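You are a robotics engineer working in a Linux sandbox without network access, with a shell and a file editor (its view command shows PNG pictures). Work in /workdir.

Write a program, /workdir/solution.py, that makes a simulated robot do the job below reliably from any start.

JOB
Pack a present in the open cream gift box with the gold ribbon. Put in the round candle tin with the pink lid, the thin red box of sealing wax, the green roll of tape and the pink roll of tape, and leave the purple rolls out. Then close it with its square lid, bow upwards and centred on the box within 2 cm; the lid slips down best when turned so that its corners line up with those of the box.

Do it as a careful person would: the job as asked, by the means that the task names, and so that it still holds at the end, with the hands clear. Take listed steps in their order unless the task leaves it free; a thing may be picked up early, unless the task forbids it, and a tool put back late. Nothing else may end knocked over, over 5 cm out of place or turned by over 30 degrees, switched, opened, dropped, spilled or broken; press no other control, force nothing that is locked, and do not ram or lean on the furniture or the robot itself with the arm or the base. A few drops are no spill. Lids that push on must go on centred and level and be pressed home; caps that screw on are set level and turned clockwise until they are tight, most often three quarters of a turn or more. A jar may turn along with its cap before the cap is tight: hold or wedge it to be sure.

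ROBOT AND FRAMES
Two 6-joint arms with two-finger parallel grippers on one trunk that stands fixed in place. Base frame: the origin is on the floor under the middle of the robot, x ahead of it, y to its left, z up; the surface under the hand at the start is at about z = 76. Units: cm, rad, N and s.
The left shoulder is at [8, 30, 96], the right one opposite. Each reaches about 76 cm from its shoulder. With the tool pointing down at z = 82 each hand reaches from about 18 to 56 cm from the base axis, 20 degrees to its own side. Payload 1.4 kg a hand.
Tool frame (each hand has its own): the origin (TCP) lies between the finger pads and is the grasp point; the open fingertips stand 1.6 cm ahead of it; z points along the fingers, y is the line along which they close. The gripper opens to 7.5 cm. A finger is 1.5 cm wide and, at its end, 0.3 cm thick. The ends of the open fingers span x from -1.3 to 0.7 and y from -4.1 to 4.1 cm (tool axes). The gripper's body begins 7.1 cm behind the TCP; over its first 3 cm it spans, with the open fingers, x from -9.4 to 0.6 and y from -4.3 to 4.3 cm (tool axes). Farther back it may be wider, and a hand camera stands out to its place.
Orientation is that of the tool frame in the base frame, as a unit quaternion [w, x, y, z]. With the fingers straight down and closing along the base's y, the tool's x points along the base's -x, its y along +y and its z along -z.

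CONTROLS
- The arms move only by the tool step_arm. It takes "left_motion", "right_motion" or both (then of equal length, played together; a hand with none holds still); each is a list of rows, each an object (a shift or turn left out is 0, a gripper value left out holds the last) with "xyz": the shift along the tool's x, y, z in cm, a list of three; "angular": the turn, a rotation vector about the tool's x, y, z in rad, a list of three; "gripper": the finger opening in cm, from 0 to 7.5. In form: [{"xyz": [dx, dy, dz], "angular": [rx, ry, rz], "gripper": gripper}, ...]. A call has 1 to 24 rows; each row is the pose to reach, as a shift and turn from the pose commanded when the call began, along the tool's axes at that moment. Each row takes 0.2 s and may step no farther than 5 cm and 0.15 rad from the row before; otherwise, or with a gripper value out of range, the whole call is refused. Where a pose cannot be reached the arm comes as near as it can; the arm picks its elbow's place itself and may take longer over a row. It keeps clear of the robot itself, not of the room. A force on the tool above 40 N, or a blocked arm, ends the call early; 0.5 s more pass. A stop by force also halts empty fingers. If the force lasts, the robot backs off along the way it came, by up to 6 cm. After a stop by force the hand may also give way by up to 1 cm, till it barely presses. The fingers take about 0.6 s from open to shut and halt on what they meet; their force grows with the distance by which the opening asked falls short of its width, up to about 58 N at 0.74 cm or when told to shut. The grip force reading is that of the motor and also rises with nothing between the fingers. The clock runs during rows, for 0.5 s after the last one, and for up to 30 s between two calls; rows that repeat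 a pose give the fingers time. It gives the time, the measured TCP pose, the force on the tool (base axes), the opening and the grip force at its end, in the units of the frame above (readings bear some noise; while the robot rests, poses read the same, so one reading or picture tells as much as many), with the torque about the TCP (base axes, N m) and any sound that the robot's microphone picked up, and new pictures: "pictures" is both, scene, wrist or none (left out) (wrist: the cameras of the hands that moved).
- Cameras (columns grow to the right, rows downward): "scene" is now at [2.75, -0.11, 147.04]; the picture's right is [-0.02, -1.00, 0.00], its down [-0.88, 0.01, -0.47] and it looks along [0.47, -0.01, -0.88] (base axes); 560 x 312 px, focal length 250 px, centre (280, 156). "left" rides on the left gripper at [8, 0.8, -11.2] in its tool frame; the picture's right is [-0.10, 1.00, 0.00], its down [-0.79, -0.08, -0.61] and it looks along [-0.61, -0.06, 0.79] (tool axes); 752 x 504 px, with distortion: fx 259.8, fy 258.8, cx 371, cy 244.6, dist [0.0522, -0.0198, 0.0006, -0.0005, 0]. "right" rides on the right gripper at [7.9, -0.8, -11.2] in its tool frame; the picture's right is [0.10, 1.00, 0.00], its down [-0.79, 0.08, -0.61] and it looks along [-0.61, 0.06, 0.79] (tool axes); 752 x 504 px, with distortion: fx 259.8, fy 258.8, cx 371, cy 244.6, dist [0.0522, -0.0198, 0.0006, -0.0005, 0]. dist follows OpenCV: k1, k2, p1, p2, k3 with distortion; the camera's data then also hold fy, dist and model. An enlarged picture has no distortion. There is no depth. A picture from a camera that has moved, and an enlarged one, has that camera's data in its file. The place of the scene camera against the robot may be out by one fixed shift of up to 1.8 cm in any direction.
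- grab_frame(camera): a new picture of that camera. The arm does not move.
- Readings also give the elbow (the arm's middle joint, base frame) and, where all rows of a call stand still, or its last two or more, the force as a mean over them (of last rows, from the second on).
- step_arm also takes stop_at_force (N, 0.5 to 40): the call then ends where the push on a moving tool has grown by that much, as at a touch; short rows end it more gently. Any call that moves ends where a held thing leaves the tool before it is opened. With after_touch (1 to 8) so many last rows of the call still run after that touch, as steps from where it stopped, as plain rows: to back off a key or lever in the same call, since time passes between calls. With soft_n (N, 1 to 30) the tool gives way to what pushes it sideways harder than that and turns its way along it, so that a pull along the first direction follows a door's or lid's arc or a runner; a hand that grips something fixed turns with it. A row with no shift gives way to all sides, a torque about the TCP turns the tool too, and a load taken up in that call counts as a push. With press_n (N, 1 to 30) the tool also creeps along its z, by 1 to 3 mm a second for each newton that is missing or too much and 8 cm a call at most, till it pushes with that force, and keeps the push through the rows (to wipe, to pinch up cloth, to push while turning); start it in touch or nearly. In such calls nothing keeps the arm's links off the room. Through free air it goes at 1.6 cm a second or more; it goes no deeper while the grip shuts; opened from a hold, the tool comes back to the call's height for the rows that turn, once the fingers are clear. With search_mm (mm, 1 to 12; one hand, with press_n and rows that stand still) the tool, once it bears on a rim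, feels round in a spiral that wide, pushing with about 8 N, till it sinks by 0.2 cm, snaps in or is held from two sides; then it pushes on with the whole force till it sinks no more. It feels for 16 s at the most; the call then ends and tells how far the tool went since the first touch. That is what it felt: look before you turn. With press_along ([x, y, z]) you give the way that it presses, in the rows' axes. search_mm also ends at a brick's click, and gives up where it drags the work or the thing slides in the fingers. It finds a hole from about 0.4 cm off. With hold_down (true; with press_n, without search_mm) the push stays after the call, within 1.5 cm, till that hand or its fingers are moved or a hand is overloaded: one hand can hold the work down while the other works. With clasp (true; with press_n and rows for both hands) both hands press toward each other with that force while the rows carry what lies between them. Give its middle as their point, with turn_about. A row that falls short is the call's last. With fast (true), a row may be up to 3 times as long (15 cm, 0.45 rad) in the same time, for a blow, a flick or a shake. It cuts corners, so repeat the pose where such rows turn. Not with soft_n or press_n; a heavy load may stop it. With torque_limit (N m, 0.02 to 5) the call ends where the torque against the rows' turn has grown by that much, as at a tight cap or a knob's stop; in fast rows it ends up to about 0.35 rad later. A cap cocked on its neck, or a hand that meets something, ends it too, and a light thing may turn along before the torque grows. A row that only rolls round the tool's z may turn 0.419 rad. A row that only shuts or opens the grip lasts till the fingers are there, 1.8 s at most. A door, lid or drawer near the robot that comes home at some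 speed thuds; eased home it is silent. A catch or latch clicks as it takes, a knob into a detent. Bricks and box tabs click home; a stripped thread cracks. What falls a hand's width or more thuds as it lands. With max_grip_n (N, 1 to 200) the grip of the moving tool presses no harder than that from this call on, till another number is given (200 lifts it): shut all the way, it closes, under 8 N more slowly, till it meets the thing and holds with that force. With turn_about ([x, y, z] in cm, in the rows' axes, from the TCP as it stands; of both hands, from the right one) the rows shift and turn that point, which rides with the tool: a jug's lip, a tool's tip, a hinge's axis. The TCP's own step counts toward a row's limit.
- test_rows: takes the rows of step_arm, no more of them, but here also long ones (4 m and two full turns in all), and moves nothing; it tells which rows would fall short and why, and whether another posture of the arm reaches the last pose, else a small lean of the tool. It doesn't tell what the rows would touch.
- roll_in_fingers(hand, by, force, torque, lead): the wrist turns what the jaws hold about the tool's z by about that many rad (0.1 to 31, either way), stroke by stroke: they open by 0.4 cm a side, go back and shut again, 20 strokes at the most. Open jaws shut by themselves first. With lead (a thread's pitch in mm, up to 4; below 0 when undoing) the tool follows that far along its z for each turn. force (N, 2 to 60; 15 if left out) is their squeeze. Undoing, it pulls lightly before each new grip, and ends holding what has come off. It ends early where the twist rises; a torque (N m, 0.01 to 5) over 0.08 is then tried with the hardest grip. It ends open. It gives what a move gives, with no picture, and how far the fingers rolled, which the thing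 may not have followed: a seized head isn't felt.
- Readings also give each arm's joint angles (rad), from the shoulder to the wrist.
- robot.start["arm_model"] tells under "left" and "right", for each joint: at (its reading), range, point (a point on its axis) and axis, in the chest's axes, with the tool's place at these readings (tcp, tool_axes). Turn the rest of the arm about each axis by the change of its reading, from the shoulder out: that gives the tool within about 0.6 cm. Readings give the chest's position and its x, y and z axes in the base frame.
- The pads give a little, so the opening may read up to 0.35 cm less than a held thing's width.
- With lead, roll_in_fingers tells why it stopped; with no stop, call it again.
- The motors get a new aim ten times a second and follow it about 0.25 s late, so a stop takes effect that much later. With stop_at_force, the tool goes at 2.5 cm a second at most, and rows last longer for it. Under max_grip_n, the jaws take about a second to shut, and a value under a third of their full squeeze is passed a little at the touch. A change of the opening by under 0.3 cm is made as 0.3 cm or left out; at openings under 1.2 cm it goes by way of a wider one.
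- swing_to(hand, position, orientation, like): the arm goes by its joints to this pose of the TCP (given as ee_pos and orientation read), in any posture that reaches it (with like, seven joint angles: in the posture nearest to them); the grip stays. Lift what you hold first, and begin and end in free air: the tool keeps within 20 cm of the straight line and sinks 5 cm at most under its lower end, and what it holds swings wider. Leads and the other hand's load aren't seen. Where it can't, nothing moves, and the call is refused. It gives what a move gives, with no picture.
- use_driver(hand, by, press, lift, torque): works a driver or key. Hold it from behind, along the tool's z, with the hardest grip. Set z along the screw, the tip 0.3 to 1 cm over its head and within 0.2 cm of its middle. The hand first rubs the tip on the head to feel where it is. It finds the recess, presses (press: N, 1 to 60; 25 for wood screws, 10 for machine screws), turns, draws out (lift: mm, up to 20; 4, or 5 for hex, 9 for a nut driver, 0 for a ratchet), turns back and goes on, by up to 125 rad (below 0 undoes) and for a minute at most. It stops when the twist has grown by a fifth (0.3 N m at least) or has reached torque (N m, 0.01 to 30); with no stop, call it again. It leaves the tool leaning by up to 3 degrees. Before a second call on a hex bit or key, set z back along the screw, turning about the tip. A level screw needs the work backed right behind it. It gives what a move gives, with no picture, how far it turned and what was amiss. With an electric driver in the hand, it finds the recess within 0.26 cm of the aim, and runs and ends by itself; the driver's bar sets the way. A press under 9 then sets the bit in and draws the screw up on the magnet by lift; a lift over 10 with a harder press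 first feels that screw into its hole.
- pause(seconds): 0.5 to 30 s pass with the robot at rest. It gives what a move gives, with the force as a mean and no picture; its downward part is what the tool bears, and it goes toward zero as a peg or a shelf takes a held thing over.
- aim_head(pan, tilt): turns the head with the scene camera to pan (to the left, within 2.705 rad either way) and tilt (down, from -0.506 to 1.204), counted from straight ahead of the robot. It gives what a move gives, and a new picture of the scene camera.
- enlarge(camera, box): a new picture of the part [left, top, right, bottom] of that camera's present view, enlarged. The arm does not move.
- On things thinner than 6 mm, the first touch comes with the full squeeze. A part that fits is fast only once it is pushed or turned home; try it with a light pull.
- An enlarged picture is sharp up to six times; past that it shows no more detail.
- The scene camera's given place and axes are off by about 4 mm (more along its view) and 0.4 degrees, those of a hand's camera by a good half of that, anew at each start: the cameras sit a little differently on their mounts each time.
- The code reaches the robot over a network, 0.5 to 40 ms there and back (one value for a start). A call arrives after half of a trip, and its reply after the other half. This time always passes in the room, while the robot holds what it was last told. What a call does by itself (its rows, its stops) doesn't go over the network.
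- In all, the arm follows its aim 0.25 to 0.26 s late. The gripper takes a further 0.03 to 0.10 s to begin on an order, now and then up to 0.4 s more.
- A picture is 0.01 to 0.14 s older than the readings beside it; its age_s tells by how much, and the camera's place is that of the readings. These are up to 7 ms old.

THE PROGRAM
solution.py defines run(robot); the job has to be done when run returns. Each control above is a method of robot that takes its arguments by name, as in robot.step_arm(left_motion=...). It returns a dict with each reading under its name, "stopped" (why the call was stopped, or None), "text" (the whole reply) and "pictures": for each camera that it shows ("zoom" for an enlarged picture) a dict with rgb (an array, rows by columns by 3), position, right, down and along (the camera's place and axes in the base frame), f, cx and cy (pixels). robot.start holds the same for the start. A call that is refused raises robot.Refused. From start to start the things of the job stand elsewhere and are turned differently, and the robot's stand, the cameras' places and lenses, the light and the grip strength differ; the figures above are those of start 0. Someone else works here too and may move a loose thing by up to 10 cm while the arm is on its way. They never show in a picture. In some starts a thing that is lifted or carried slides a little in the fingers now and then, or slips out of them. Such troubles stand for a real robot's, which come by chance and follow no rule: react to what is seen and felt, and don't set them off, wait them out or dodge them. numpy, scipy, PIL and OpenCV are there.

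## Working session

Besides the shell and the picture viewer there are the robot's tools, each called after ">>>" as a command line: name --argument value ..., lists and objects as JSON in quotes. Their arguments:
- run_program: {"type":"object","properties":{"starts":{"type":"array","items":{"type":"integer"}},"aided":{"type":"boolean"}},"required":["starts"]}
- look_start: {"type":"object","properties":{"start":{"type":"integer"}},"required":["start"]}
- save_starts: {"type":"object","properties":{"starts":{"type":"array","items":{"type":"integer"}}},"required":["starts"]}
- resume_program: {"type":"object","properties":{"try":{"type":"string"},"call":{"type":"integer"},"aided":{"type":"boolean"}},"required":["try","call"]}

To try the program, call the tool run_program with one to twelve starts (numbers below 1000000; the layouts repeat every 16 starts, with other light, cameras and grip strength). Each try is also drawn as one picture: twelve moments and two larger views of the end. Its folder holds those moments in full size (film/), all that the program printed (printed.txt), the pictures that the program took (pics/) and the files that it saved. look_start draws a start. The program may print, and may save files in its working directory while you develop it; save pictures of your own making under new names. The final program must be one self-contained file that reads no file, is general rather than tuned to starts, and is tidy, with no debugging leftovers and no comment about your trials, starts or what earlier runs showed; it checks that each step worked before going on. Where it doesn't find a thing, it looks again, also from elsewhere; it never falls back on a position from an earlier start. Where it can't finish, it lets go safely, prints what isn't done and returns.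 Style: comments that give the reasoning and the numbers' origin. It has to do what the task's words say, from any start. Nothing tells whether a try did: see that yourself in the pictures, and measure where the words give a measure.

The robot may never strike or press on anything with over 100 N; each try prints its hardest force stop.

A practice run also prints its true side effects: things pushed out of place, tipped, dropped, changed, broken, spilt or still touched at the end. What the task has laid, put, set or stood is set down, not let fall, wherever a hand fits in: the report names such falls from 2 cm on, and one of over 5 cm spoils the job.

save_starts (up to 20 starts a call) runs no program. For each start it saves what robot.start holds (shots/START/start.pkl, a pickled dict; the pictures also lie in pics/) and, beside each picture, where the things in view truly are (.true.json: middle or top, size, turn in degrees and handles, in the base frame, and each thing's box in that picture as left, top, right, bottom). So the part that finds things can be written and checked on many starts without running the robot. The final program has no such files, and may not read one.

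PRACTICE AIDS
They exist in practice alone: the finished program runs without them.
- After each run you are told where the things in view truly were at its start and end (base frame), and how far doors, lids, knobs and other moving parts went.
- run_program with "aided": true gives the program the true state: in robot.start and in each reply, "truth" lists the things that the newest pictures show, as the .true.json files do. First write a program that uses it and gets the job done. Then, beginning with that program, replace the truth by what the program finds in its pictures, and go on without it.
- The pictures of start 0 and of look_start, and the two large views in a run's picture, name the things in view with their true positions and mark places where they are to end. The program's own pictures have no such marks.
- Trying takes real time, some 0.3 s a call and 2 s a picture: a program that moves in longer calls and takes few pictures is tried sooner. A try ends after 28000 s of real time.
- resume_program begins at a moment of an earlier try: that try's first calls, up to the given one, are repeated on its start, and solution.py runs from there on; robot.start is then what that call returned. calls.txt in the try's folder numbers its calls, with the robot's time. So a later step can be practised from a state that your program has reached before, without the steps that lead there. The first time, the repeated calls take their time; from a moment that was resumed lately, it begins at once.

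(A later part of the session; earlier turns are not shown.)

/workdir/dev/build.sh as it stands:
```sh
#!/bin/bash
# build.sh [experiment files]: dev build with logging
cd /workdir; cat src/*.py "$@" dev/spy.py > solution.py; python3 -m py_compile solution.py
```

```bash
cd /workdir && dev/build.sh dev/x_lean.py && cat dev/n.sh dev/s.sh && cat src/50_hand.py
```

```text
#!/bin/bash
# n.sh run [pattern]: notes without the ~ lines
grep -v '~' /workdir/runs/$1/notes.txt | grep -E "${2:-.}" | sed -E 's/ +/ /g; s/\[ /[/g; s/ \]/]/g' | cut -c1-170
#!/bin/bash
# s.sh NNN : short notes of all tries of a run
for d in /workdir/runs/$1*; do echo "== $(basename $d)"; /workdir/dev/n.sh $(basename $d) "${2:-SETBACK|STOPPED|BLOCKED|MISSING|NOT SEEN|lid on box|PACK|CLOSE}" | cut -c1-${3:-130}; tail -3 $d/printed.txt | grep -v 'Looking again'; done


# ---------------------------------------------------------------------------
# One arm: its readings, its calibration and its moves.
# ---------------------------------------------------------------------------

WORK_MIDDLE = np.array([45.0, 0.0, DESK])
# What may lie between the readings and the truth: an offset in each joint (the wrist's are the
# large ones), a shift and turn of the tool, and a shift and turn of the whole arm against the
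# desk as the scene camera places it. Once these are fitted, LOOK_NOISE is what remains.
CALIBRATION_SPREAD = np.array([0.015, 0.015, 0.015, 0.04, 0.04, 0.05,
                               0.7, 0.7, 0.7, 0.006, 0.006, 0.006,
                               1.2, 1.2, 0.6, 0.007, 0.007, 0.007])
LOOK_NOISE = np.array([0.1, 0.1, 0.08, 0.003, 0.003, 0.003])
# How far each joint trails its command through friction, and how much more than a small step
# must be commanded within that band; both fitted to the readings after small random steps.
DEAD_BAND = np.array([0.004, 0.012, 0.005, 0.004, 0.005, 0.004])
STICKINESS = np.array([0.7, 3.0, 1.0, 0.7, 1.5, 1.0])
GRIP_N = 20  # the things weigh under 1 N; card and the tin's lid shouldn't be crushed
CLEAR_HEIGHT = DESK + 15  # over the box (9.7) and the rack of stickers behind it (13)
# The robot's own platform, as test_rows outlines it, and the parts of the hand that may meet it
# or the shoulder: the camera and the corners of the rail, as balls.
PLATFORM_FRONT, PLATFORM_TOP, SHOULDER_RADIUS = 17.4, 86.2, 7.0
OUTERMOST = np.array([(7.9, 0, -11.2, 2.0)] + [(x, y, -6.5, 1.2) for x in (0.6, -9.4) for y in (-4.3, 4.3)]
                     + [(0, y, 1.6, 1.2) for y in (-4, 4)])


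class Setback(Exception):
    """A step didn't work out; the job has to look again."""


class ShortFall(Setback):
    """The arm couldn't take a pose, though it met nothing."""


def steps(A, B, shift, angle):
    apart = difference(A, B)
    return 1 + int(max(np.linalg.norm(apart[:3]) / shift, np.linalg.norm(apart[3:]) / angle))


class Hand:
    def __init__(self, robot, side):
        self.robot, self.side = robot, side
        self.chain = Chain(robot.start, side)
        self.reply = robot.start
        self.aim = self.reading()  # the pose last commanded, in terms of the readings
        self.mount = inv(self.reading()) @ View(robot.start["pictures"][side]).given
        self.sag = np.zeros(6)
        self.load = self.grip = None  # the thing that it holds, and the tool's pose in its frame
        self.origin = None  # where that thing stood
        self.way_out = []  # the poses by which it came into a tight place
        self.adrift = False
        self.forget()

    def forget(self):
        self.calibrated, self.seat = False, np.zeros(3)
        self.errors = np.zeros(len(CALIBRATION_SPREAD))
        self.doubt = np.diag(CALIBRATION_SPREAD ** 2)

    def reading(self):
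        w, x, y, z = self.reply[self.side + "_orientation"]
        return pose(Rotation.from_quat([x, y, z, w]).as_matrix(), self.reply[self.side + "_ee_pos"])

    def opening(self):
        return self.reply[self.side + "_opening"]

    def holds(self):
        """Whether the fingers squeeze, at the load's width less the 0.2 cm that their pads give."""
        return (self.reply[self.side + "_finger_force"] > GRIP_N / 4
                and -0.7 < self.opening() - (width_of(self.load.shape) - 0.2) < 0.4)

    def joints(self):
        return self.chain.inverse(self.reading())[0]

    def corrected(self, q, errors):
        """The tool frame to which the camera's nominal mount refers."""
        return (nudge(errors[12:], WORK_MIDDLE) @ self.chain.forward(q + errors[:6])
                @ nudge(errors[6:12], np.zeros(3)))

    def pose(self, q=None):
        """Where the fingers truly are."""
        return self.corrected(self.joints() if q is None else q, self.errors) @ pose(position=-self.seat)

    def solve(self, T):
        """The readings at which the fingers truly stand at T (one pose or a stack), and the
        ease of that posture: under 0 it can't be taken, from 1 on it is comfortable."""
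        bare = (inv(nudge(self.errors[12:], WORK_MIDDLE)) @ T @ pose(position=self.seat)
                @ inv(nudge(self.errors[6:12], np.zeros(3))))
        q, spare = self.chain.inverse(bare)
        q = q - self.errors[:6]
        balls = carry(bare, OUTERMOST[:, :3])
        room = np.minimum(gap(balls[..., 0] - PLATFORM_FRONT, balls[..., 2] - PLATFORM_TOP),
                          np.linalg.norm(balls - self.chain.points[1], axis=-1) - SHOULDER_RADIUS)
        room = (room - OUTERMOST[:, 3]).min(-1)
        # Near full stretch the arm follows badly, and so does a wrist bent by over 1.2 rad.
        return q, np.minimum.reduce([(spare - 0.8) / 2.2, (1.2 - q[..., 3]) / 0.15, (room - 0.3) / 1.5,
                                     (self.chain.margin(q) - 0.1) / 0.2])

    def locate(self, view):
        """Give a picture of this hand's camera its best pose, and mask the gripper in it."""
        view.joints = self.chain.inverse(view.given @ inv(self.mount))[0]
        view.tool = self.pose(view.joints)
        frame = self.corrected(view.joints, self.errors)
        view.pose = frame @ self.mount
        view.pivot = frame[:3, 3]
        view.slopes = np.transpose([difference(self.corrected(view.joints, self.errors + 1e-4 * e), frame)
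                                    for e in np.eye(len(self.errors))]) / 1e-4
        view.doubt = view.slopes @ self.doubt @ view.slopes.T + np.diag(LOOK_NOISE ** 2)
        return view

    def look(self):
        view = self.locate(View(self.robot.grab_frame(camera=self.side)["pictures"][self.side]))
        hide_gripper(view, view.tool, self.opening())
        return view

    def learn(self, fit):
        """Kalman update of the calibration from where a fit found the camera."""
        view = fit.view
        gain = self.doubt @ view.slopes.T @ np.linalg.inv(view.doubt)
        self.errors = self.errors + gain @ fit.step[:6]
        self.doubt = self.doubt - gain @ (view.doubt - fit.covariance[:6, :6]) @ gain.T

    def send(self, aims, opening=None, **options):
        """Play commanded poses as rows, 24 to a call. Raises Setback if a call is cut short."""
        for first in range(0, len(aims), 24):
            rows = []
            for T in aims[first:first + 24]:
                step = inv(self.aim) @ T
                rows.append({"xyz": step[:3, 3].tolist(),
                             "angular": Rotation.from_matrix(step[:3, :3]).as_rotvec().tolist()})
                if opening is not None:
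                    rows[-1]["gripper"] = float(np.clip(opening, 0, OPEN))
            self.reply = self.robot.step_arm(**{self.side + "_motion": rows}, **options)
            self.aim = T
            if self.reply["stopped"] or "out of reach" in self.reply["text"]:
                note('STOPPED', self.reply["stopped"], [l for l in self.reply["text"].split("\n") if "reach" in l])
                # The next rows count from about where the hand stands, until `anchor` makes it exact.
                self.aim, self.sag, self.adrift = self.reading(), np.zeros(6), True
                if self.reply["stopped"]:
                    raise Setback(self.reply["stopped"])
                raise ShortFall(f"the {self.side} hand fell short")

    def anchor(self):
        """In free air: make the commanded pose known again, by the one command that names it outright."""
        here = {argument: list(self.reply[f"{self.side}_{name}"]) for argument, name in (
            ("position", "ee_pos"), ("orientation", "orientation"), ("like", "joint angles"))}
        aim, self.reply = self.reading(), self.robot.swing_to(hand=self.side, **here)
        self.aim, self.sag, self.adrift = aim, np.zeros(6), False

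    def play(self, postures, opening=None, pace=3.5):
        """Pass through these joint readings, at most `pace` cm to a row.

        Friction lets each joint trail its command by a dead band, so the command leads by as
        much. Whatever trails beyond the band is sag, and is added too.
        """
        q, aims = self.joints(), [self.aim]
        lead = self.chain.inverse(self.aim)[0] - q
        drag = np.clip(lead - self.sag, -DEAD_BAND, DEAD_BAND)
        self.sag = np.clip(lead - drag, -2.5 * DEAD_BAND, 2.5 * DEAD_BAND)
        for posture in postures:
            drag = np.clip(drag + STICKINESS * (posture - q), -DEAD_BAND, DEAD_BAND)
            q, start, end = posture, aims[-1], self.chain.forward(posture + drag + self.sag)
            rows = steps(start, end, pace + 1, 0.14)
            aims += [between(start, end, k / rows) for k in range(1, rows + 1)]
        self.send(aims[1:], opening)

    def within_reach(self, T):
        """T, leaning outward if it is too far for the arm, or moved outward if it is too near."""
        out = (T[:3, 3] - self.chain.base) * (1, 1, 0)
        out /= np.linalg.norm(out)
        amount = np.arange(50)[:, None]
        leaning = pose(turn(np.radians(amount) * np.cross(out, Z)) @ T[:3, :3], T[:3, 3])
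        choices = np.stack([leaning, shifted(T, 0.15 * amount * (out + X))], 1).reshape(-1, 4, 4)
        return choices[np.minimum(self.solve(choices)[1], 0).argmax()]

    def aloft(self, T):
        """T, raised until the hand and its load pass over everything."""
        points = np.vstack([gripper_cloud(OPEN), CAMERA[:, :3] + (1.5, 0, 1.5)]
                           + ([carry(inv(self.grip), self.load.shape.hull)] if self.load else []))
        for _ in range(3):
            T = self.within_reach(shifted(T, max(CLEAR_HEIGHT - carry(T, points)[:, 2].min(), 0) * Z))
        return T

    def line(self, start, end, pace):
        rows = steps(start, end, pace, min(0.1, pace / 10))
        return [self.solve(self.within_reach(between(start, end, k / rows)))[0] for k in range(1, rows + 1)]

    def glide(self, T, opening=None, pace=2.0):
        self.play(self.line(self.pose(), T, pace), opening, pace)

    def travel(self, T, opening=None):
        """Rise, swing across by the joints, and come down to T."""
        if self.adrift:
            self.glide(self.aloft(shifted(self.pose(), 2 * Z)), opening)
            self.anchor()
        up, over = self.aloft(self.pose()), self.aloft(T)
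        start, end = self.solve(up)[0], self.solve(over)[0]
        rows = max(steps(up, over, 3.0, 0.11), int(np.abs(end - start).max() / 0.11))
        across = [self.solve(self.aloft(self.pose(q)))[0] for q in np.linspace(start, end, rows + 1)[1:]]
        self.play(self.line(self.pose(), up, 2.0) + across + self.line(over, T, 2.0), opening)

    def settle(self, T, tolerance=0.12, tries=5, sink=0.0):
        """Creep onto T. Returns how far off the hand stays, which is much only if it is blocked.

        It may stay up to `sink` too low: on a way down, rising again would only take up the
        joints' slack the wrong way.
        """
        for attempt in range(tries + 1):
            low = np.clip(self.pose()[2, 3] - T[2, 3], -sink, 0)
            target = self.solve(self.within_reach(shifted(T, low * Z)))[0]
            miss = difference(self.pose(), self.pose(target))
            if attempt == tries or np.linalg.norm(miss * [1, 1, 0.7, 6, 6, 6]) < tolerance:
                note('  settle', attempt, miss[:3], np.degrees(miss[3:]))
                return miss[:3]
            self.play([target])

    def enter(self, T, tolerance, tries=4, sink=0.0):
        """One careful leg into a tight place. Returns how far off the hand stays."""
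        self.way_out.append(self.pose())
        self.glide(T, pace=0.8)
        return self.settle(T, tolerance, tries, sink)

    def back_out(self):
        while self.way_out:
            self.glide(self.way_out.pop(), pace=1.0)

    def let_go(self, opening):
        self.load = None
        self.send([self.aim] * 3, opening)

    def shut(self):
        """Grip, and return the opening at which the fingers came to rest."""
        self.send([self.aim] * 6, 0, max_grip_n=GRIP_N)
        return self.opening()

    def park(self):
        """Off to the side, where the arm hides nothing from the head, but still over the desk."""
        side = 1 if self.side == "left" else -1
        T = pose(tool_axes(0.26 * side, 0.2), (38, 42 * side, 96))
        if np.linalg.norm(difference(self.pose(), T)) > 4 or not self.load and self.opening() < OPEN - 1:
            self.travel(T, None if self.load else OPEN)
```

>>> run_program --starts '[3,4,5,8,9,12,13,14]' --aided true

```text
start 3: the program ran to its end; ended at 576 s after 441 calls; force stops 0; side effects: gift box lid was dropped, not set down; picture: runs/030_start3/film.png
truly, at the start (base frame, cm): rose candle tin middle [55.0, 13.0, 76.8], turned -90.0 degrees; gift box middle [53.2, -6.9, 80.8], turned -114.0 degrees; sealing wax box middle [43.0, 14.5, 78.3], turned 163.0 degrees; washi tape roll middle [31.2, 11.6, 76.7], turned -26.0 degrees; washi tape roll middle [39.9, -5.1, 76.7], turned 112.0 degrees; box lid middle [45.0, -42.1, 78.6], turned 80.0 degrees; polishing block middle [50.0, 35.0, 78.6], turned -90.0 degrees; polish tin lid middle [50.0, 44.5, 78.3], turned -90.0 degrees; beeswax polish tin middle [50.0, 44.5, 77.3], turned -90.0 degrees; sticker pack middle [59.6, -25.5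, 81.7], turned -90.0 degrees; eraser middle [58.5, 27.5, 76.6], turned -20.0 degrees; tape drawer middle [48.0, -31.0, 65.9], slid to 0.0 (shut 0.0, open 30.0); sticker pack middle [62.4, -25.0, 81.9], turned -90.0 degrees; sticker pack middle [63.8, -24.5, 82.1], turned -90.0 degrees; card drawer middle [48.0, 23.3, 65.9], slid to 0.0 (shut 0.0, open 30.0); rose tin lid middle [55.0, 13.0, 77.4], turned -90.0 degrees
truly, at the end (base frame, cm): rose candle tin middle [55.0, 13.0, 76.8], turned -90.0 degrees; gift box middle [53.2, -6.9, 80.8], turned -115.0 degrees; sealing wax box middle [43.0, 14.5, 78.3], turned 163.0 degrees; washi tape roll middle [31.2, 11.6, 76.7], turned -26.0 degrees; washi tape roll middle [39.9, -5.1, 76.7], turned 112.0 degrees; box lid middle [41.8, -26.7, 78.7], turned 137.0 degrees; polish tin lid middle [50.0, 44.5, 78.3], turned -90.0 degrees; beeswax polish tin middle [50.0, 44.5, 77.3], turned -90.0 degrees; polishing block middle [50.0, 35.0, 78.6], turned -90.0 degrees; duster middle [53.5, 57.5, 80.6], turned 0.0 degrees; kraft card middle [60.0, -47.0, 76.0], turned -93.0 degrees; sticker pack middle [59.6, -25.5, 81.7], turned -90.0 degrees; eraser middle [58.5, 27.5, 76.6], turned -20.0 degrees; tester pad middle [63.8, 37.0, 76.3], turned -86.0 degrees; wooden rubber stamp middle [59.0, -60.0, 79.9], turned -90.0 degrees; sticker pack middle [62.4, -25.0, 81.9], turned -90.0 degrees
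truly, parts that move: tape drawer slides from 0 (shut) to 300 (open) mm: 0 at the start, 0 to 0 on the way, 0 at the end; card drawer slides from 0 (shut) to 300 (open) mm: 0 at the start, 0 to 0 on the way, 0 at the end
Looking again: stopped in row 4 (right hand): the held thing left the tool
Looking again: dropped
Looking again: the lid isn't to be seen
Looking again: the lid isn't to be seen
Looking again: the lid isn't to be seen
Looking again: the lid isn't to be seen
Looking again: the lid isn't to be seen
Looking again: the lid isn't to be seen
Looking again: the lid isn't to be seen
Looking again: the lid isn't to be seen
Looking again: the lid isn't to be seen
Looking again: the lid isn't to be seen
Looking again: the lid isn't to be seen
Looking again: the lid isn't to be seen
Not done: the box isn't closed

start 4: the program ran to its end; ended at 182 s after 154 calls; force stops 0; side effects: none; picture: runs/030_start4/film.png
truly, at the start (base frame, cm): rose candle tin middle [55.0, 13.0, 76.8], turned -90.0 degrees; gift box middle [48.9, 1.1, 80.8], turned 97.0 degrees; sealing wax box middle [29.8, 19.1, 78.3], turned -17.0 degrees; washi tape roll middle [34.8, -4.8, 76.7], turned -89.0 degrees; washi tape roll middle [43.7, -12.2, 76.7], turned -11.0 degrees; box lid middle [42.5, -38.1, 78.6], turned 96.0 degrees; polishing block middle [50.0, 35.0, 78.6], turned -90.0 degrees; polish tin lid middle [50.0, 44.5, 78.3], turned -90.0 degrees; beeswax polish tin middle [50.0, 44.5, 77.3], turned -90.0 degrees; sticker pack middle [59.6, -25.5, 81.7], turned -90.0 degrees; eraser middle [58.5, 27.5, 76.6], turned -20.0 degrees; sticker pack middle [62.4, -25.0, 81.9], turned -90.0 degrees; tape drawer middle [48.0, -31.0, 65.9],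 slid to 0.0 (shut 0.0, open 30.0); card drawer middle [48.0, 23.3, 65.9], slid to 0.0 (shut 0.0, open 30.0); sticker pack middle [63.8, -24.5, 82.1], turned -90.0 degrees; rose tin lid middle [55.0, 13.0, 77.4], turned -90.0 degrees
truly, at the end (base frame, cm): gift box middle [49.2, 1.0, 80.8], turned 97.0 degrees; sealing wax box middle [29.8, 19.1, 78.3], turned -17.0 degrees; washi tape roll middle [34.8, -4.8, 76.7], turned -89.0 degrees; washi tape roll middle [43.9, -11.9, 76.7], turned -11.0 degrees; box lid middle [49.0, 1.0, 85.7], turned 97.0 degrees; polish tin lid middle [50.0, 44.5, 78.3], turned -90.0 degrees; polishing block middle [50.0, 35.0, 78.6], turned -90.0 degrees; beeswax polish tin middle [50.0, 44.5, 77.3], turned -90.0 degrees; duster middle [53.5, 57.5, 80.6], turned 0.0 degrees; kraft card middle [60.0, -47.0, 76.0], turned -93.0 degrees; sticker pack middle [59.6, -25.5, 81.7], turned -90.0 degrees; eraser middle [58.5, 27.5, 76.6], turned -20.0 degrees; wooden rubber stamp middle [59.0, -60.0, 79.9], turned -90.0 degrees; tester pad middle [63.8, 37.0, 76.3], turned -86.0 degrees; tape drawer middle [48.0, -31.0, 65.9], slid to 0.0 (shut 0.0, open 30.0); sticker pack middle [62.4, -25.0, 81.9], turned -90.0 degrees
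truly, parts that move: tape drawer slides from 0 (shut) to 300 (open) mm: 0 at the start, 0 to 0 on the way, 0 at the end; card drawer slides from 0 (shut) to 300 (open) mm: 0 at the start, 0 to 0 on the way, 0 at the end
Looking again: the lid slipped out of the fingers
Looking again: dropped
Done: the four presents are in the box and its lid is on.

start 5: the program ran to its end; ended at 180 s after 146 calls; force stops 0; side effects: none; picture: runs/030_start5/film.png
truly, at the start (base frame, cm): rose candle tin middle [60.0, 18.0, 76.8], turned -90.0 degrees; gift box middle [55.3, -7.7, 80.8], turned -92.0 degrees; sealing wax box middle [49.5, 20.1, 78.3], turned 140.0 degrees; washi tape roll middle [44.3, 4.4, 76.7], turned -21.0 degrees; washi tape roll middle [37.1, 5.0, 76.7], turned 161.0 degrees; box lid middle [40.4, -30.9, 78.6], turned -124.0 degrees; rose tin lid middle [60.0, 18.0, 77.4], turned -90.0 degrees; card drawer middle [53.0, 28.3, 65.9], slid to 0.0 (shut 0.0, open 30.0); tape drawer middle [53.0, -26.0, 65.9], slid to 0.0 (shut 0.0, open 30.0); eraser middle [63.5, 32.5, 76.6], turned -20.0 degrees; polish tin lid middle [55.0, 49.5, 78.3], turned -90.0 degrees; beeswax polish tin middle [55.0, 49.5, 77.3], turned -90.0 degrees; sticker pack middle [64.6, -20.5, 81.7], turned -90.0 degrees; sticker pack middle [67.4, -20.0, 81.9], turned -90.0 degrees; kraft card middle [65.0, -42.0, 76.0], turned -93.0 degrees; sticker pack middle [68.8, -19.5, 82.1], turned -90.0 degrees
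truly, at the end (base frame, cm): gift box middle [55.4, -7.5, 80.8], turned -91.0 degrees; sealing wax box middle [49.5, 20.1, 78.3], turned 140.0 degrees; washi tape roll middle [44.3, 4.4, 76.7], turned -21.0 degrees; washi tape roll middle [37.1, 5.0, 76.7], turned 161.0 degrees; box lid middle [55.3, -7.5, 85.7], turned 179.0 degrees; polishing block middle [55.0, 40.0, 78.6], turned -90.0 degrees; polish tin lid middle [55.0, 49.5, 78.3], turned -90.0 degrees; beeswax polish tin middle [55.0, 49.5, 77.3], turned -90.0 degrees; duster middle [58.5, 62.5, 80.6], turned 0.0 degrees; kraft card middle [65.0, -42.0, 76.0], turned -93.0 degrees; eraser middle [63.5, 32.5, 76.6], turned -20.0 degrees; wooden rubber stamp middle [64.0, -55.0, 79.9], turned -90.0 degrees; sticker pack middle [64.6, -20.5, 81.7], turned -90.0 degrees; tester pad middle [68.8, 42.0, 76.3], turned -86.0 degrees; tape drawer middle [53.0, -26.0, 65.9], slid to 0.0 (shut 0.0, open 30.0); card drawer middle [53.0, 28.3, 65.9], slid to 0.0 (shut 0.0, open 30.0)
truly, parts that move: card drawer slides from 0 (shut) to 300 (open) mm: 0 at the start, 0 to 0 on the way, 0 at the end; tape drawer slides from 0 (shut) to 300 (open) mm: 0 at the start, 0 to 0 on the way, 0 at the end
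Looking again: the lid slid down in the fingers
Looking again: dropped
Done: the four presents are in the box and its lid is on.

start 8: the program ran to its end; ended at 252 s after 210 calls; force stops 0; side effects: none; picture: runs/030_start8/film.png
truly, at the start (base frame, cm): rose candle tin middle [50.0, 13.0, 76.8], turned -90.0 degrees; gift box middle [39.0, -10.4, 80.8], turned 53.0 degrees; sealing wax box middle [42.1, 16.5, 78.3], turned -171.0 degrees; washi tape roll middle [24.6, 13.2, 76.7], turned 91.0 degrees; washi tape roll middle [25.8, -12.7, 76.7], turned -68.0 degrees; box lid middle [34.0, -33.2, 78.6], turned -24.0 degrees; polishing block middle [45.0, 35.0, 78.6], turned -90.0 degrees; sticker pack middle [54.6, -25.5, 81.7], turned -90.0 degrees; polish tin lid middle [45.0, 44.5, 78.3], turned -90.0 degrees; eraser middle [53.5, 27.5, 76.6], turned -20.0 degrees; beeswax polish tin middle [45.0, 44.5, 77.3], turned -90.0 degrees; sticker pack middle [57.4, -25.0, 81.9], turned -90.0 degrees; sticker pack middle [58.8, -24.5, 82.1], turned -90.0 degrees; rose tin lid middle [50.0, 13.0, 77.4], turned -90.0 degrees; sticker pack middle [60.2, -23.7, 81.7], turned -90.0 degrees; tape drawer middle [43.0, -31.0, 65.9], slid to 0.0 (shut 0.0, open 30.0)
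truly, at the end (base frame, cm): gift box middle [39.5, -10.3, 80.8], turned 52.0 degrees; sealing wax box middle [42.1, 16.5, 78.3], turned -171.0 degrees; washi tape roll middle [24.6, 13.2, 76.7], turned 91.0 degrees; washi tape roll middle [25.8, -12.7, 76.7], turned -68.0 degrees; box lid middle [39.4, -10.4, 85.7], turned 52.0 degrees; polish tin lid middle [45.0, 44.5, 78.3], turned -90.0 degrees; beeswax polish tin middle [45.0, 44.5, 77.3], turned -90.0 degrees; polishing block middle [45.0, 35.0, 78.6], turned -90.0 degrees; duster middle [48.5, 57.5, 80.6], turned 0.0 degrees; kraft card middle [55.0, -47.0, 76.0], turned -93.0 degrees; sticker pack middle [54.6, -25.5, 81.7], turned -90.0 degrees; eraser middle [53.5, 27.5, 76.6], turned -20.0 degrees; tester pad middle [58.8, 37.0, 76.3], turned -86.0 degrees; sticker pack middle [57.4, -25.0, 81.9], turned -90.0 degrees; wooden rubber stamp middle [54.0, -60.0, 79.9], turned -90.0 degrees; sticker pack middle [58.8, -24.5, 82.1], turned -90.0 degrees
truly, parts that move: tape drawer slides from 0 (shut) to 300 (open) mm: 0 at the start, 0 to 0 on the way, 0 at the end; card drawer slides from 0 (shut) to 300 (open) mm: 0 at the start, 0 to 0 on the way, 0 at the end
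Looking again: the lid slid down in the fingers
Looking again: stopped in row 6 (right hand): the held thing left the tool
Looking again: the lid isn't where it was
Looking again: stopped in row 4 (right hand): the held thing left the tool
Looking again: dropped
Done: the four presents are in the box and its lid is on.

start 9: the program ran to its end; ended at 182 s after 147 calls; force stops 0; side effects: none; picture: runs/030_start9/film.png
truly, at the start (base frame, cm): gift box middle [57.9, 2.3, 80.8], turned -99.0 degrees; sealing wax box middle [46.9, 23.7, 78.3], turned -85.0 degrees; washi tape roll middle [38.5, 4.9, 76.7], turned -109.0 degrees; washi tape roll middle [38.8, -7.6, 76.7], turned -34.0 degrees; box lid middle [46.1, -33.6, 78.6], turned -166.0 degrees; polishing block middle [55.0, 40.0, 78.6], turned -90.0 degrees; rose tin lid middle [60.0, 18.0, 77.4], turned -90.0 degrees; card drawer middle [53.0, 28.3, 65.9], slid to 0.0 (shut 0.0, open 30.0); tape drawer middle [53.0, -26.0, 65.9], slid to 0.0 (shut 0.0, open 30.0); polish tin lid middle [55.0, 49.5, 78.3], turned -90.0 degrees; eraser middle [63.5, 32.5, 76.6], turned -20.0 degrees; beeswax polish tin middle [55.0, 49.5, 77.3], turned -90.0 degrees; sticker pack middle [64.6, -20.5, 81.7], turned -90.0 degrees; sticker pack middle [67.4, -20.0, 81.9], turned -90.0 degrees; kraft card middle [65.0, -42.0, 76.0], turned -93.0 degrees; sticker pack middle [68.8, -19.5, 82.1], turned -90.0 degrees
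truly, at the end (base frame, cm): rose candle tin middle [60.0, 18.0, 76.8], turned -90.0 degrees; gift box middle [57.9, 2.3, 80.8], turned -99.0 degrees; sealing wax box middle [46.9, 23.7, 78.3], turned -85.0 degrees; washi tape roll middle [38.5, 4.9, 76.7], turned -109.0 degrees; washi tape roll middle [38.8, -7.6, 76.7], turned -34.0 degrees; box lid middle [57.9, 2.2, 85.7], turned 171.0 degrees; polishing block middle [55.0, 40.0, 78.6], turned -90.0 degrees; polish tin lid middle [55.0, 49.5, 78.3], turned -90.0 degrees; beeswax polish tin middle [55.0, 49.5, 77.3], turned -90.0 degrees; duster middle [58.5, 62.5, 80.6], turned 0.0 degrees; eraser middle [63.5, 32.5, 76.6], turned -20.0 degrees; kraft card middle [65.0, -42.0, 76.0], turned -93.0 degrees; wooden rubber stamp middle [64.0, -55.0, 79.9], turned -90.0 degrees; tester pad middle [68.8, 42.0, 76.3], turned -86.0 degrees; card drawer middle [53.0, 28.3, 65.9], slid to 0.0 (shut 0.0, open 30.0); rose tin lid middle [60.0, 18.0, 77.4], turned -90.0 degrees
truly, parts that move: card drawer slides from 0 (shut) to 300 (open) mm: 0 at the start, 0 to 0 on the way, 0 at the end; tape drawer slides from 0 (shut) to 300 (open) mm: 0 at the start, 0 to 0 on the way, 0 at the end
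Looking again: the lid slid down in the fingers
Looking again: dropped
Done: the four presents are in the box and its lid is on.

start 12: the program ran to its end; ended at 212 s after 165 calls; force stops 0; side effects: none; picture: runs/030_start12/film.png
truly, at the start (base frame, cm): rose candle tin middle [50.0, 23.0, 76.8], turned -90.0 degrees; gift box middle [43.5, 2.2, 80.8], turned -178.0 degrees; sealing wax box middle [32.8, 28.9, 78.3], turned -132.0 degrees; washi tape roll middle [31.6, 5.6, 76.7], turned -40.0 degrees; washi tape roll middle [32.7, -1.6, 76.7], turned 103.0 degrees; box lid middle [33.6, -28.7, 78.6], turned -110.0 degrees; rose tin lid middle [50.0, 23.0, 77.4], turned -90.0 degrees; polishing block middle [45.0, 45.0, 78.6], turned -90.0 degrees; eraser middle [53.5, 37.5, 76.6], turned -20.0 degrees; kraft card middle [55.0, -37.0, 76.0], turned -93.0 degrees; sticker pack middle [54.6, -15.5, 81.7], turned -90.0 degrees; card drawer middle [43.0, 33.3, 65.9], slid to 0.0 (shut 0.0, open 30.0); sticker pack middle [57.4, -15.0, 81.9], turned -90.0 degrees; tape drawer middle [43.0, -21.0, 65.9], slid to 0.0 (shut 0.0, open 30.0); sticker pack middle [58.8, -14.5, 82.1], turned -90.0 degrees; wooden rubber stamp middle [54.0, -50.0, 79.9], turned -90.0 degrees
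truly, at the end (base frame, cm): gift box middle [43.6, 2.3, 80.8], turned -177.0 degrees; sealing wax box middle [32.8, 28.9, 78.3], turned -132.0 degrees; washi tape roll middle [31.6, 5.6, 76.7], turned -40.0 degrees; washi tape roll middle [32.7, -1.6, 76.7], turned 103.0 degrees; box lid middle [43.6, 2.4, 85.7], turned 93.0 degrees; polishing block middle [45.0, 45.0, 78.6], turned -90.0 degrees; polish tin lid middle [45.0, 54.5, 78.3], turned -90.0 degrees; beeswax polish tin middle [45.0, 54.5, 77.3], turned -90.0 degrees; wooden rubber stamp middle [54.0, -50.0, 79.9], turned -90.0 degrees; eraser middle [53.5, 37.5, 76.6], turned -20.0 degrees; kraft card middle [55.0, -37.0, 76.0], turned -93.0 degrees; rose tin lid middle [50.0, 23.0, 77.4], turned -90.0 degrees; tester pad middle [58.8, 47.0, 76.3], turned -86.0 degrees; duster middle [48.5, 67.5, 80.6], turned 0.0 degrees; card drawer middle [43.0, 33.3, 65.9], slid to 0.0 (shut 0.0, open 30.0); ink pad middle [59.0, -63.0, 76.8], turned -90.0 degrees
truly, parts that move: card drawer slides from 0 (shut) to 300 (open) mm: 0 at the start, 0 to 0 on the way, 0 at the end; tape drawer slides from 0 (shut) to 300 (open) mm: 0 at the start, 0 to 0 on the way, 0 at the end
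Looking again: the lid slid down in the fingers
Looking again: stopped in row 4 (right hand): the held thing left the tool
Looking again: dropped
Done: the four presents are in the box and its lid is on.

start 13: the program ran to its end; ended at 176 s after 144 calls; force stops 0; side effects: none; picture: runs/030_start13/film.png
truly, at the start (base frame, cm): rose candle tin middle [50.0, 13.0, 76.8], turned -90.0 degrees; gift box middle [49.4, -1.6, 80.8], turned 62.0 degrees; sealing wax box middle [41.0, 21.6, 78.3], turned -80.0 degrees; washi tape roll middle [34.9, -2.1, 76.7], turned 44.0 degrees; washi tape roll middle [25.9, -16.7, 76.7], turned 159.0 degrees; box lid middle [36.4, -40.0, 78.6], turned -43.0 degrees; polishing block middle [45.0, 35.0, 78.6], turned -90.0 degrees; sticker pack middle [54.6, -25.5, 81.7], turned -90.0 degrees; polish tin lid middle [45.0, 44.5, 78.3], turned -90.0 degrees; eraser middle [53.5, 27.5, 76.6], turned -20.0 degrees; sticker pack middle [57.4, -25.0, 81.9], turned -90.0 degrees; beeswax polish tin middle [45.0, 44.5, 77.3], turned -90.0 degrees; sticker pack middle [58.8, -24.5, 82.1], turned -90.0 degrees; sticker pack middle [60.2, -23.7, 81.7], turned -90.0 degrees; rose tin lid middle [50.0, 13.0, 77.4], turned -90.0 degrees; tape drawer middle [43.0, -31.0, 65.9], slid to 0.0 (shut 0.0, open 30.0)
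truly, at the end (base frame, cm): rose candle tin middle [50.0, 13.0, 76.8], turned -90.0 degrees; gift box middle [49.7, -1.6, 80.8], turned 62.0 degrees; sealing wax box middle [41.0, 21.6, 78.3], turned -80.0 degrees; washi tape roll middle [34.9, -2.1, 76.7], turned 44.0 degrees; washi tape roll middle [25.9, -16.7, 76.7], turned 159.0 degrees; box lid middle [49.7, -1.7, 85.7], turned 62.0 degrees; polish tin lid middle [45.0, 44.5, 78.3], turned -90.0 degrees; polishing block middle [45.0, 35.0, 78.6], turned -90.0 degrees; beeswax polish tin middle [45.0, 44.5, 77.3], turned -90.0 degrees; duster middle [48.5, 57.5, 80.6], turned 0.0 degrees; kraft card middle [55.0, -47.0, 76.0], turned -93.0 degrees; sticker pack middle [54.6, -25.5, 81.7], turned -90.0 degrees; eraser middle [53.5, 27.5, 76.6], turned -20.0 degrees; wooden rubber stamp middle [54.0, -60.0, 79.9], turned -90.0 degrees; tester pad middle [58.8, 37.0, 76.3], turned -86.0 degrees; sticker pack middle [57.4, -25.0, 81.9], turned -90.0 degrees
truly, parts that move: tape drawer slides from 0 (shut) to 300 (open) mm: 0 at the start, 0 to 0 on the way, 0 at the end; card drawer slides from 0 (shut) to 300 (open) mm: 0 at the start, 0 to 0 on the way, 0 at the end
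Looking again: the lid slid down in the fingers
Looking again: dropped
Done: the four presents are in the box and its lid is on.

start 14: the program ran to its end; ended at 389 s after 335 calls; force stops 0; side effects: none; picture: runs/030_start14/film.png
truly, at the start (base frame, cm): rose candle tin middle [60.0, 18.0, 76.8], turned -90.0 degrees; gift box middle [54.5, 1.6, 80.8], turned 157.0 degrees; sealing wax box middle [40.0, 23.2, 78.3], turned -66.0 degrees; washi tape roll middle [51.9, 14.4, 76.7], turned 10.0 degrees; washi tape roll middle [36.8, -5.1, 76.7], turned 71.0 degrees; box lid middle [50.1, -25.6, 78.6], turned -108.0 degrees; polishing block middle [55.0, 40.0, 78.6], turned -90.0 degrees; rose tin lid middle [60.0, 18.0, 77.4], turned -90.0 degrees; card drawer middle [53.0, 28.3, 65.9], slid to 0.0 (shut 0.0, open 30.0); polish tin lid middle [55.0, 49.5, 78.3], turned -90.0 degrees; tape drawer middle [53.0, -26.0, 65.9], slid to 0.0 (shut 0.0, open 30.0); eraser middle [63.5, 32.5, 76.6], turned -20.0 degrees; beeswax polish tin middle [55.0, 49.5, 77.3], turned -90.0 degrees; sticker pack middle [64.6, -20.5, 81.7], turned -90.0 degrees; sticker pack middle [67.4, -20.0, 81.9], turned -90.0 degrees; kraft card middle [65.0, -42.0, 76.0], turned -93.0 degrees
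truly, at the end (base frame, cm): rose candle tin middle [60.0, 18.0, 76.8], turned -90.0 degrees; gift box middle [54.7, 1.0, 80.8], turned 157.0 degrees; sealing wax box middle [40.0, 23.2, 78.3], turned -66.0 degrees; washi tape roll middle [51.9, 14.4, 76.7], turned 10.0 degrees; washi tape roll middle [36.8, -5.1, 76.7], turned 71.0 degrees; box lid middle [54.7, 1.1, 85.7], turned 157.0 degrees; polishing block middle [55.0, 40.0, 78.6], turned -90.0 degrees; polish tin lid middle [55.0, 49.5, 78.3], turned -90.0 degrees; beeswax polish tin middle [55.0, 49.5, 77.3], turned -90.0 degrees; duster middle [58.5, 62.5, 80.6], turned 0.0 degrees; wooden rubber stamp middle [64.0, -55.0, 79.9], turned -90.0 degrees; eraser middle [63.5, 32.5, 76.6], turned -20.0 degrees; kraft card middle [65.0, -42.0, 76.0], turned -93.0 degrees; card drawer middle [53.0, 28.3, 65.9], slid to 0.0 (shut 0.0, open 30.0); rose tin lid middle [60.0, 18.0, 77.4], turned -90.0 degrees; tester pad middle [68.8, 42.0, 76.3], turned -86.0 degrees
truly, parts that move: card drawer slides from 0 (shut) to 300 (open) mm: 0 at the start, 0 to 0 on the way, 0 at the end; tape drawer slides from 0 (shut) to 300 (open) mm: 0 at the start, 0 to 0 on the way, 0 at the end
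Looking again: stopped in row 4 (right hand): the held thing left the tool
Looking again: dropped
Looking again: the fingers didn't come down round the lid
Looking again: the lid isn't where it was
Looking again: the fingers didn't come down round the lid
Looking again: the lid isn't where it was
Looking again: the fingers didn't come down round the lid
Looking again: the lid isn't where it was
Done: the four presents are in the box and its lid is on.
```

View /workdir/runs/030_start3/film.png

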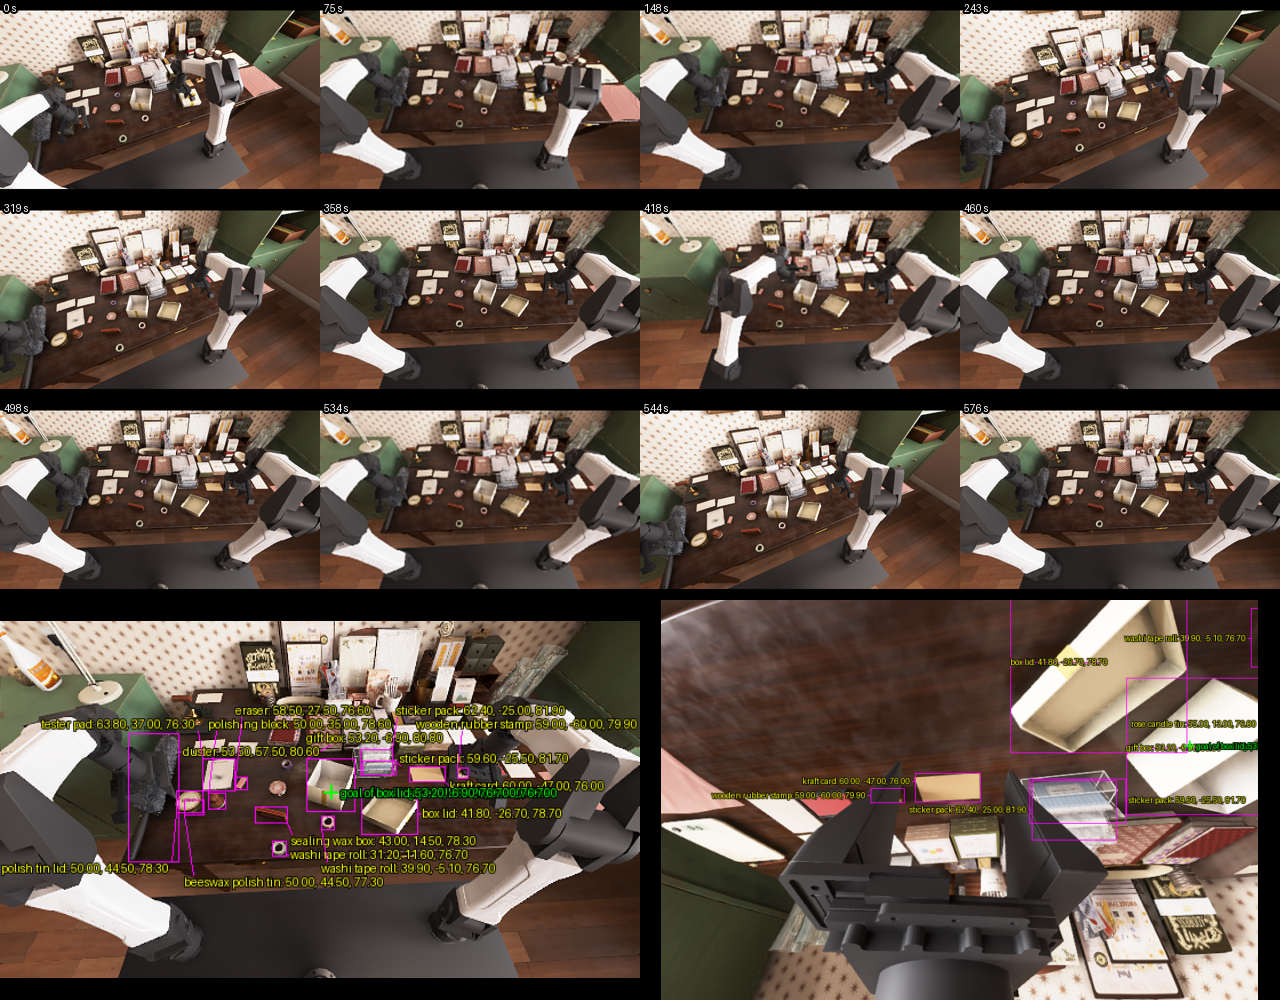

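```bash
cd /workdir && dev/n.sh 030_start14 'SETBACK|fallen|spot|PACK|survey|shut|XDROP|lid on' | cut -c1-150 | head -70; dev/n.sh 030_start8 'SETBACK|hold|PACK|XSL|shut|XDROP|lid on' | cut -c1-150 | head -50
```

```text
[11] survey gift box [55.05 2.88] 67.67 [0.97]
[11] survey lid [50.68 -24.25] 71.84 [1.]
[11] survey candle tin [60.37 19.31] 0.01 [0.94]
[11] survey sealing wax [40.43 24.38] 24.33 [0.98]
[11] survey green tape [52.3 15.67] -0. [0.96]
[11] survey pink tape [37.35 -3.88] -0. [0.81]
[23] spot gift box [55.09 2.88 75.88] [0.04 0. -0.12] 0.04 [0.97] [1.]
[24] spot lid [50.67 -24.24 76.07] [-0.01 0.01 0.07] 0.02 [1.] [1.]
[36] spot gift box [55.11 2.87 75.85] [0.02 -0. -0.03] 0.02 [0.97] [1.]
[36] PACK lid right 50. 0.1 0.05
[38] spot gift box [55.06 2.9 76.03] [-0.05 0.02 0.17] 0.08 [1.] [0.69]
[40] spot lid [50.71 -24.6 76.04] [0.04 -0.36 -0.03] 0.37 [0.89] [0.69]
[42] spot lid [50.77 -24.68 75.96] [0.06 -0.08 -0.08] 0.13 [0.91] [0.82]
[46] shut lid 1.77 17.2
[51] SETBACK stopped in row 4 (right hand): the held thing left the tool; the commanded pose is now the measured one
[63] survey gift box [55.06 2.87] 67.67 [0.97]
[63] survey lid [50.74 -24.6] 72.28 [1.]
[63] survey candle tin [60.38 19.31] 0.01 [0.94]
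[63] survey sealing wax [40.44 24.38] 24.29 [0.98]
[63] survey green tape [52.3 15.67] -0. [0.96]
[63] survey pink tape [37.35 -3.88] -0. [0.81]
[63] PACK lid right 50. 0.21 0.05
[65] spot gift box [55.09 2.85 76.04] [0.03 -0.02 0.04] 0.05 [0.99] [0.69]
[67] spot lid [50.76 -24.93 76.01] [0.02 -0.33 0.01] 0.34 [0.89] [0.69]
[69] spot lid [50.8 -25.04 75.98] [0.04 -0.11 -0.03] 0.15 [0.9] [0.82]
[71] shut lid 1.7 17.6
[77] XDROP 11.15
[79] SETBACK dropped
[92] survey gift box [55.05 2.88] 67.54 [0.71]
[92] survey candle tin [60.38 19.31] 0.01 [0.94]
[92] survey sealing wax [40.44 24.38] 24.29 [0.99]
[92] survey green tape [52.3 15.67] -0. [0.96]
[92] survey pink tape [37.35 -3.88] -0. [0.81]
[102] fallen [52.25 -7.48 80.94] 45.21 72.52 [0.91] [1.]
[102] fallen [52.25 -7.48 80.94] 45.21 -107.48 [0.91] [1.]
[102] fallen [52.26 -7.48 80.94] 45.2 72.52 [0.91] [1.]
[102] fallen [52.26 -7.48 80.94] 45.2 -107.48 [0.91] [1.]
[102] fallen [52.41 -7.51 80.73] 45.04 72.75 [0.9] [1.]
[102] fallen [52.27 -7.49 80.92] 45.19 72.53 [0.91] [1.]
[102] fallen [52.27 -7.49 80.92] 45.19 72.53 [0.91] [1.]
[102] fallen [52.25 -7.48 80.94] 45.21 72.52 [0.91] [1.]
[102] fallen [52.25 -7.48 80.94] 45.21 72.51 [0.91] [1.]
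[102] box by fallen lid (array([55.03589278, 2.87954348, 75.96575283]), array([0.9765625]), array([0.65979381]))
[102] PACK lid right 40. 0.21 0.2
[105] spot lid [52.23 -7.91 80.49] [-0.03 -0.43 -0.45] 0.44 [0.86] [0.7]
[108] spot lid [52.37 -7.85 80.52] [0.14 0.06 0.03] 0.18 [0.8] [0.86]
[114] SETBACK the fingers didn't come down round the lid
[128] survey gift box [55.08 2.89] 67.57 [0.71]
[128] survey lid [52.62 -7.5] 73.04 [0.99]
[128] survey candle tin [60.39 19.29] 0.01 [0.92]
[128] survey sealing wax [40.44 24.37] 24.29 [0.97]
[128] survey green tape [52.3 15.67] -0. [0.98]
[128] survey pink tape [37.35 -3.88] -0. [0.81]
[128] PACK lid right 50. 0.29 0.06
[130] spot gift box [55.05 2.82 76.07] [-0.04 -0.07 0.07] 0.1 [0.61] [0.69]
[132] SETBACK the lid isn't where it was
[147] survey candle tin [60.39 19.29] 0.01 [0.92]
[147] survey sealing wax [40.44 24.37] 24.29 [0.97]
[147] survey green tape [52.3 15.67] -0. [0.98]
[147] survey pink tape [37.35 -3.88] -0. [0.81]
[153] survey gift box [54.99 2.85] 67.61 [0.72]
[159] fallen [52.36 -7.45 80.94] 45.15 72.79 [0.9] [1.]
[159] fallen [52.36 -7.45 80.94] 45.15 -107.22 [0.9] [1.]
[159] fallen [52.36 -7.45 80.94] 45.15 72.78 [0.9] [1.]
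[159] fallen [52.36 -7.45 80.94] 45.15 -107.22 [0.9] [1.]
[159] fallen [52.53 -7.48 80.72] 45. 72.95 [0.9] [1.]
[159] fallen [52.38 -7.45 80.92] 45.14 72.81 [0.9] [1.]
[159] fallen [52.36 -7.45 80.94] 45.16 72.8 [0.9] [1.]
[159] fallen [52.36 -7.45 80.94] 45.16 72.79 [0.9] [1.]
[159] box by fallen lid (array([55.04313389, 2.87532669, 75.96533933]), array([0.9765625]), array([0.65979381]))
[36] PACK lid right 10. -0.08 -0.09
[44] shut lid 1.77 16.6
[45] hold -0.11 [-0.03 0.1 -0.] [-0.06 -0.1 0.77] [0.89] [0.86] 1.77
[48] XSLIDE lid 1.24 1.51
[50] hold 1.19 [0.08 -0.1 -0.32] [0.23 0.29 -0.38] [0.92] [0.88] 1.51
[53] SETBACK the lid slid down in the fingers
[63] PACK lid right 20. -0.05 -0.05
[74] shut lid 1.56 16.3
[75] hold 0.1 [0.07 0.01 -0.04] [0.02 0.27 0.27] [0.81] [0.89] 1.56
[77] hold 0.11 [-0.27 0. -0.75] [0.01 0. -0.01] [0.84] [0.89] 1.56
[78] SETBACK stopped in row 6 (right hand): the held thing left the tool; the commanded pose is now the measured one
[90] PACK lid right 30. -0.01 -0.02
[96] SETBACK the lid isn't where it was
[107] PACK lid right 10. 0.02 -0.09
[117] shut lid 1.56 16.
[118] hold -0.01 [-0.09 -0.02 -0.19] [0.21 0.07 0.08] [0.84] [0.86] 1.56
[119] SETBACK stopped in row 4 (right hand): the held thing left the tool; the commanded pose is now the measured one
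[131] PACK lid right 40. 0.02 0.02
[142] shut lid 1.77 16.5
[143] hold 0.12 [0.04 0.11 -0.06] [1.13 0.14 1.57] [0.9] [0.92] 1.77
[145] hold 0.13 [0.01 0.01 -0.01] [0.31 0.01 0.65] [0.91] [0.91] 1.75
[147] hold 0.13 [0. -0. 0.01] [0.05 -0.02 0.02] [0.83] [0.91] 1.75
[148] XDROP 12.42
[150] SETBACK dropped
[175] PACK lid right 20. 0.07 -0.04
[182] shut lid 1.78 16.3
[183] hold -0.13 [-0.27 0.07 -0.65] [0.76 -0.08 0.87] [0.72] [0.88] 1.78
[185] hold -0.13 [0.02 -0.04 -0.01] [0.8 0.04 1.41] [0.8] [0.88] 1.75
[187] hold 0.38 [-0. 0. 0.51] [-1.58 -2.89 -2.43] [0.83] [0.88] 1.55
[189] hold 0.37 [-0.01 0.01 -0.01] [-0.26 -0.07 -0.01] [0.82] [0.88] 1.55
[198] hold 0.37 [-0.01 0. -0.] [-0.08 -0.04 -0.01] [0.74] [0.88] 1.55
[205] lid on box [-0.27 0.4 7.76] 2.04 0.61 [0.98] [0.97] [0.2] True
```

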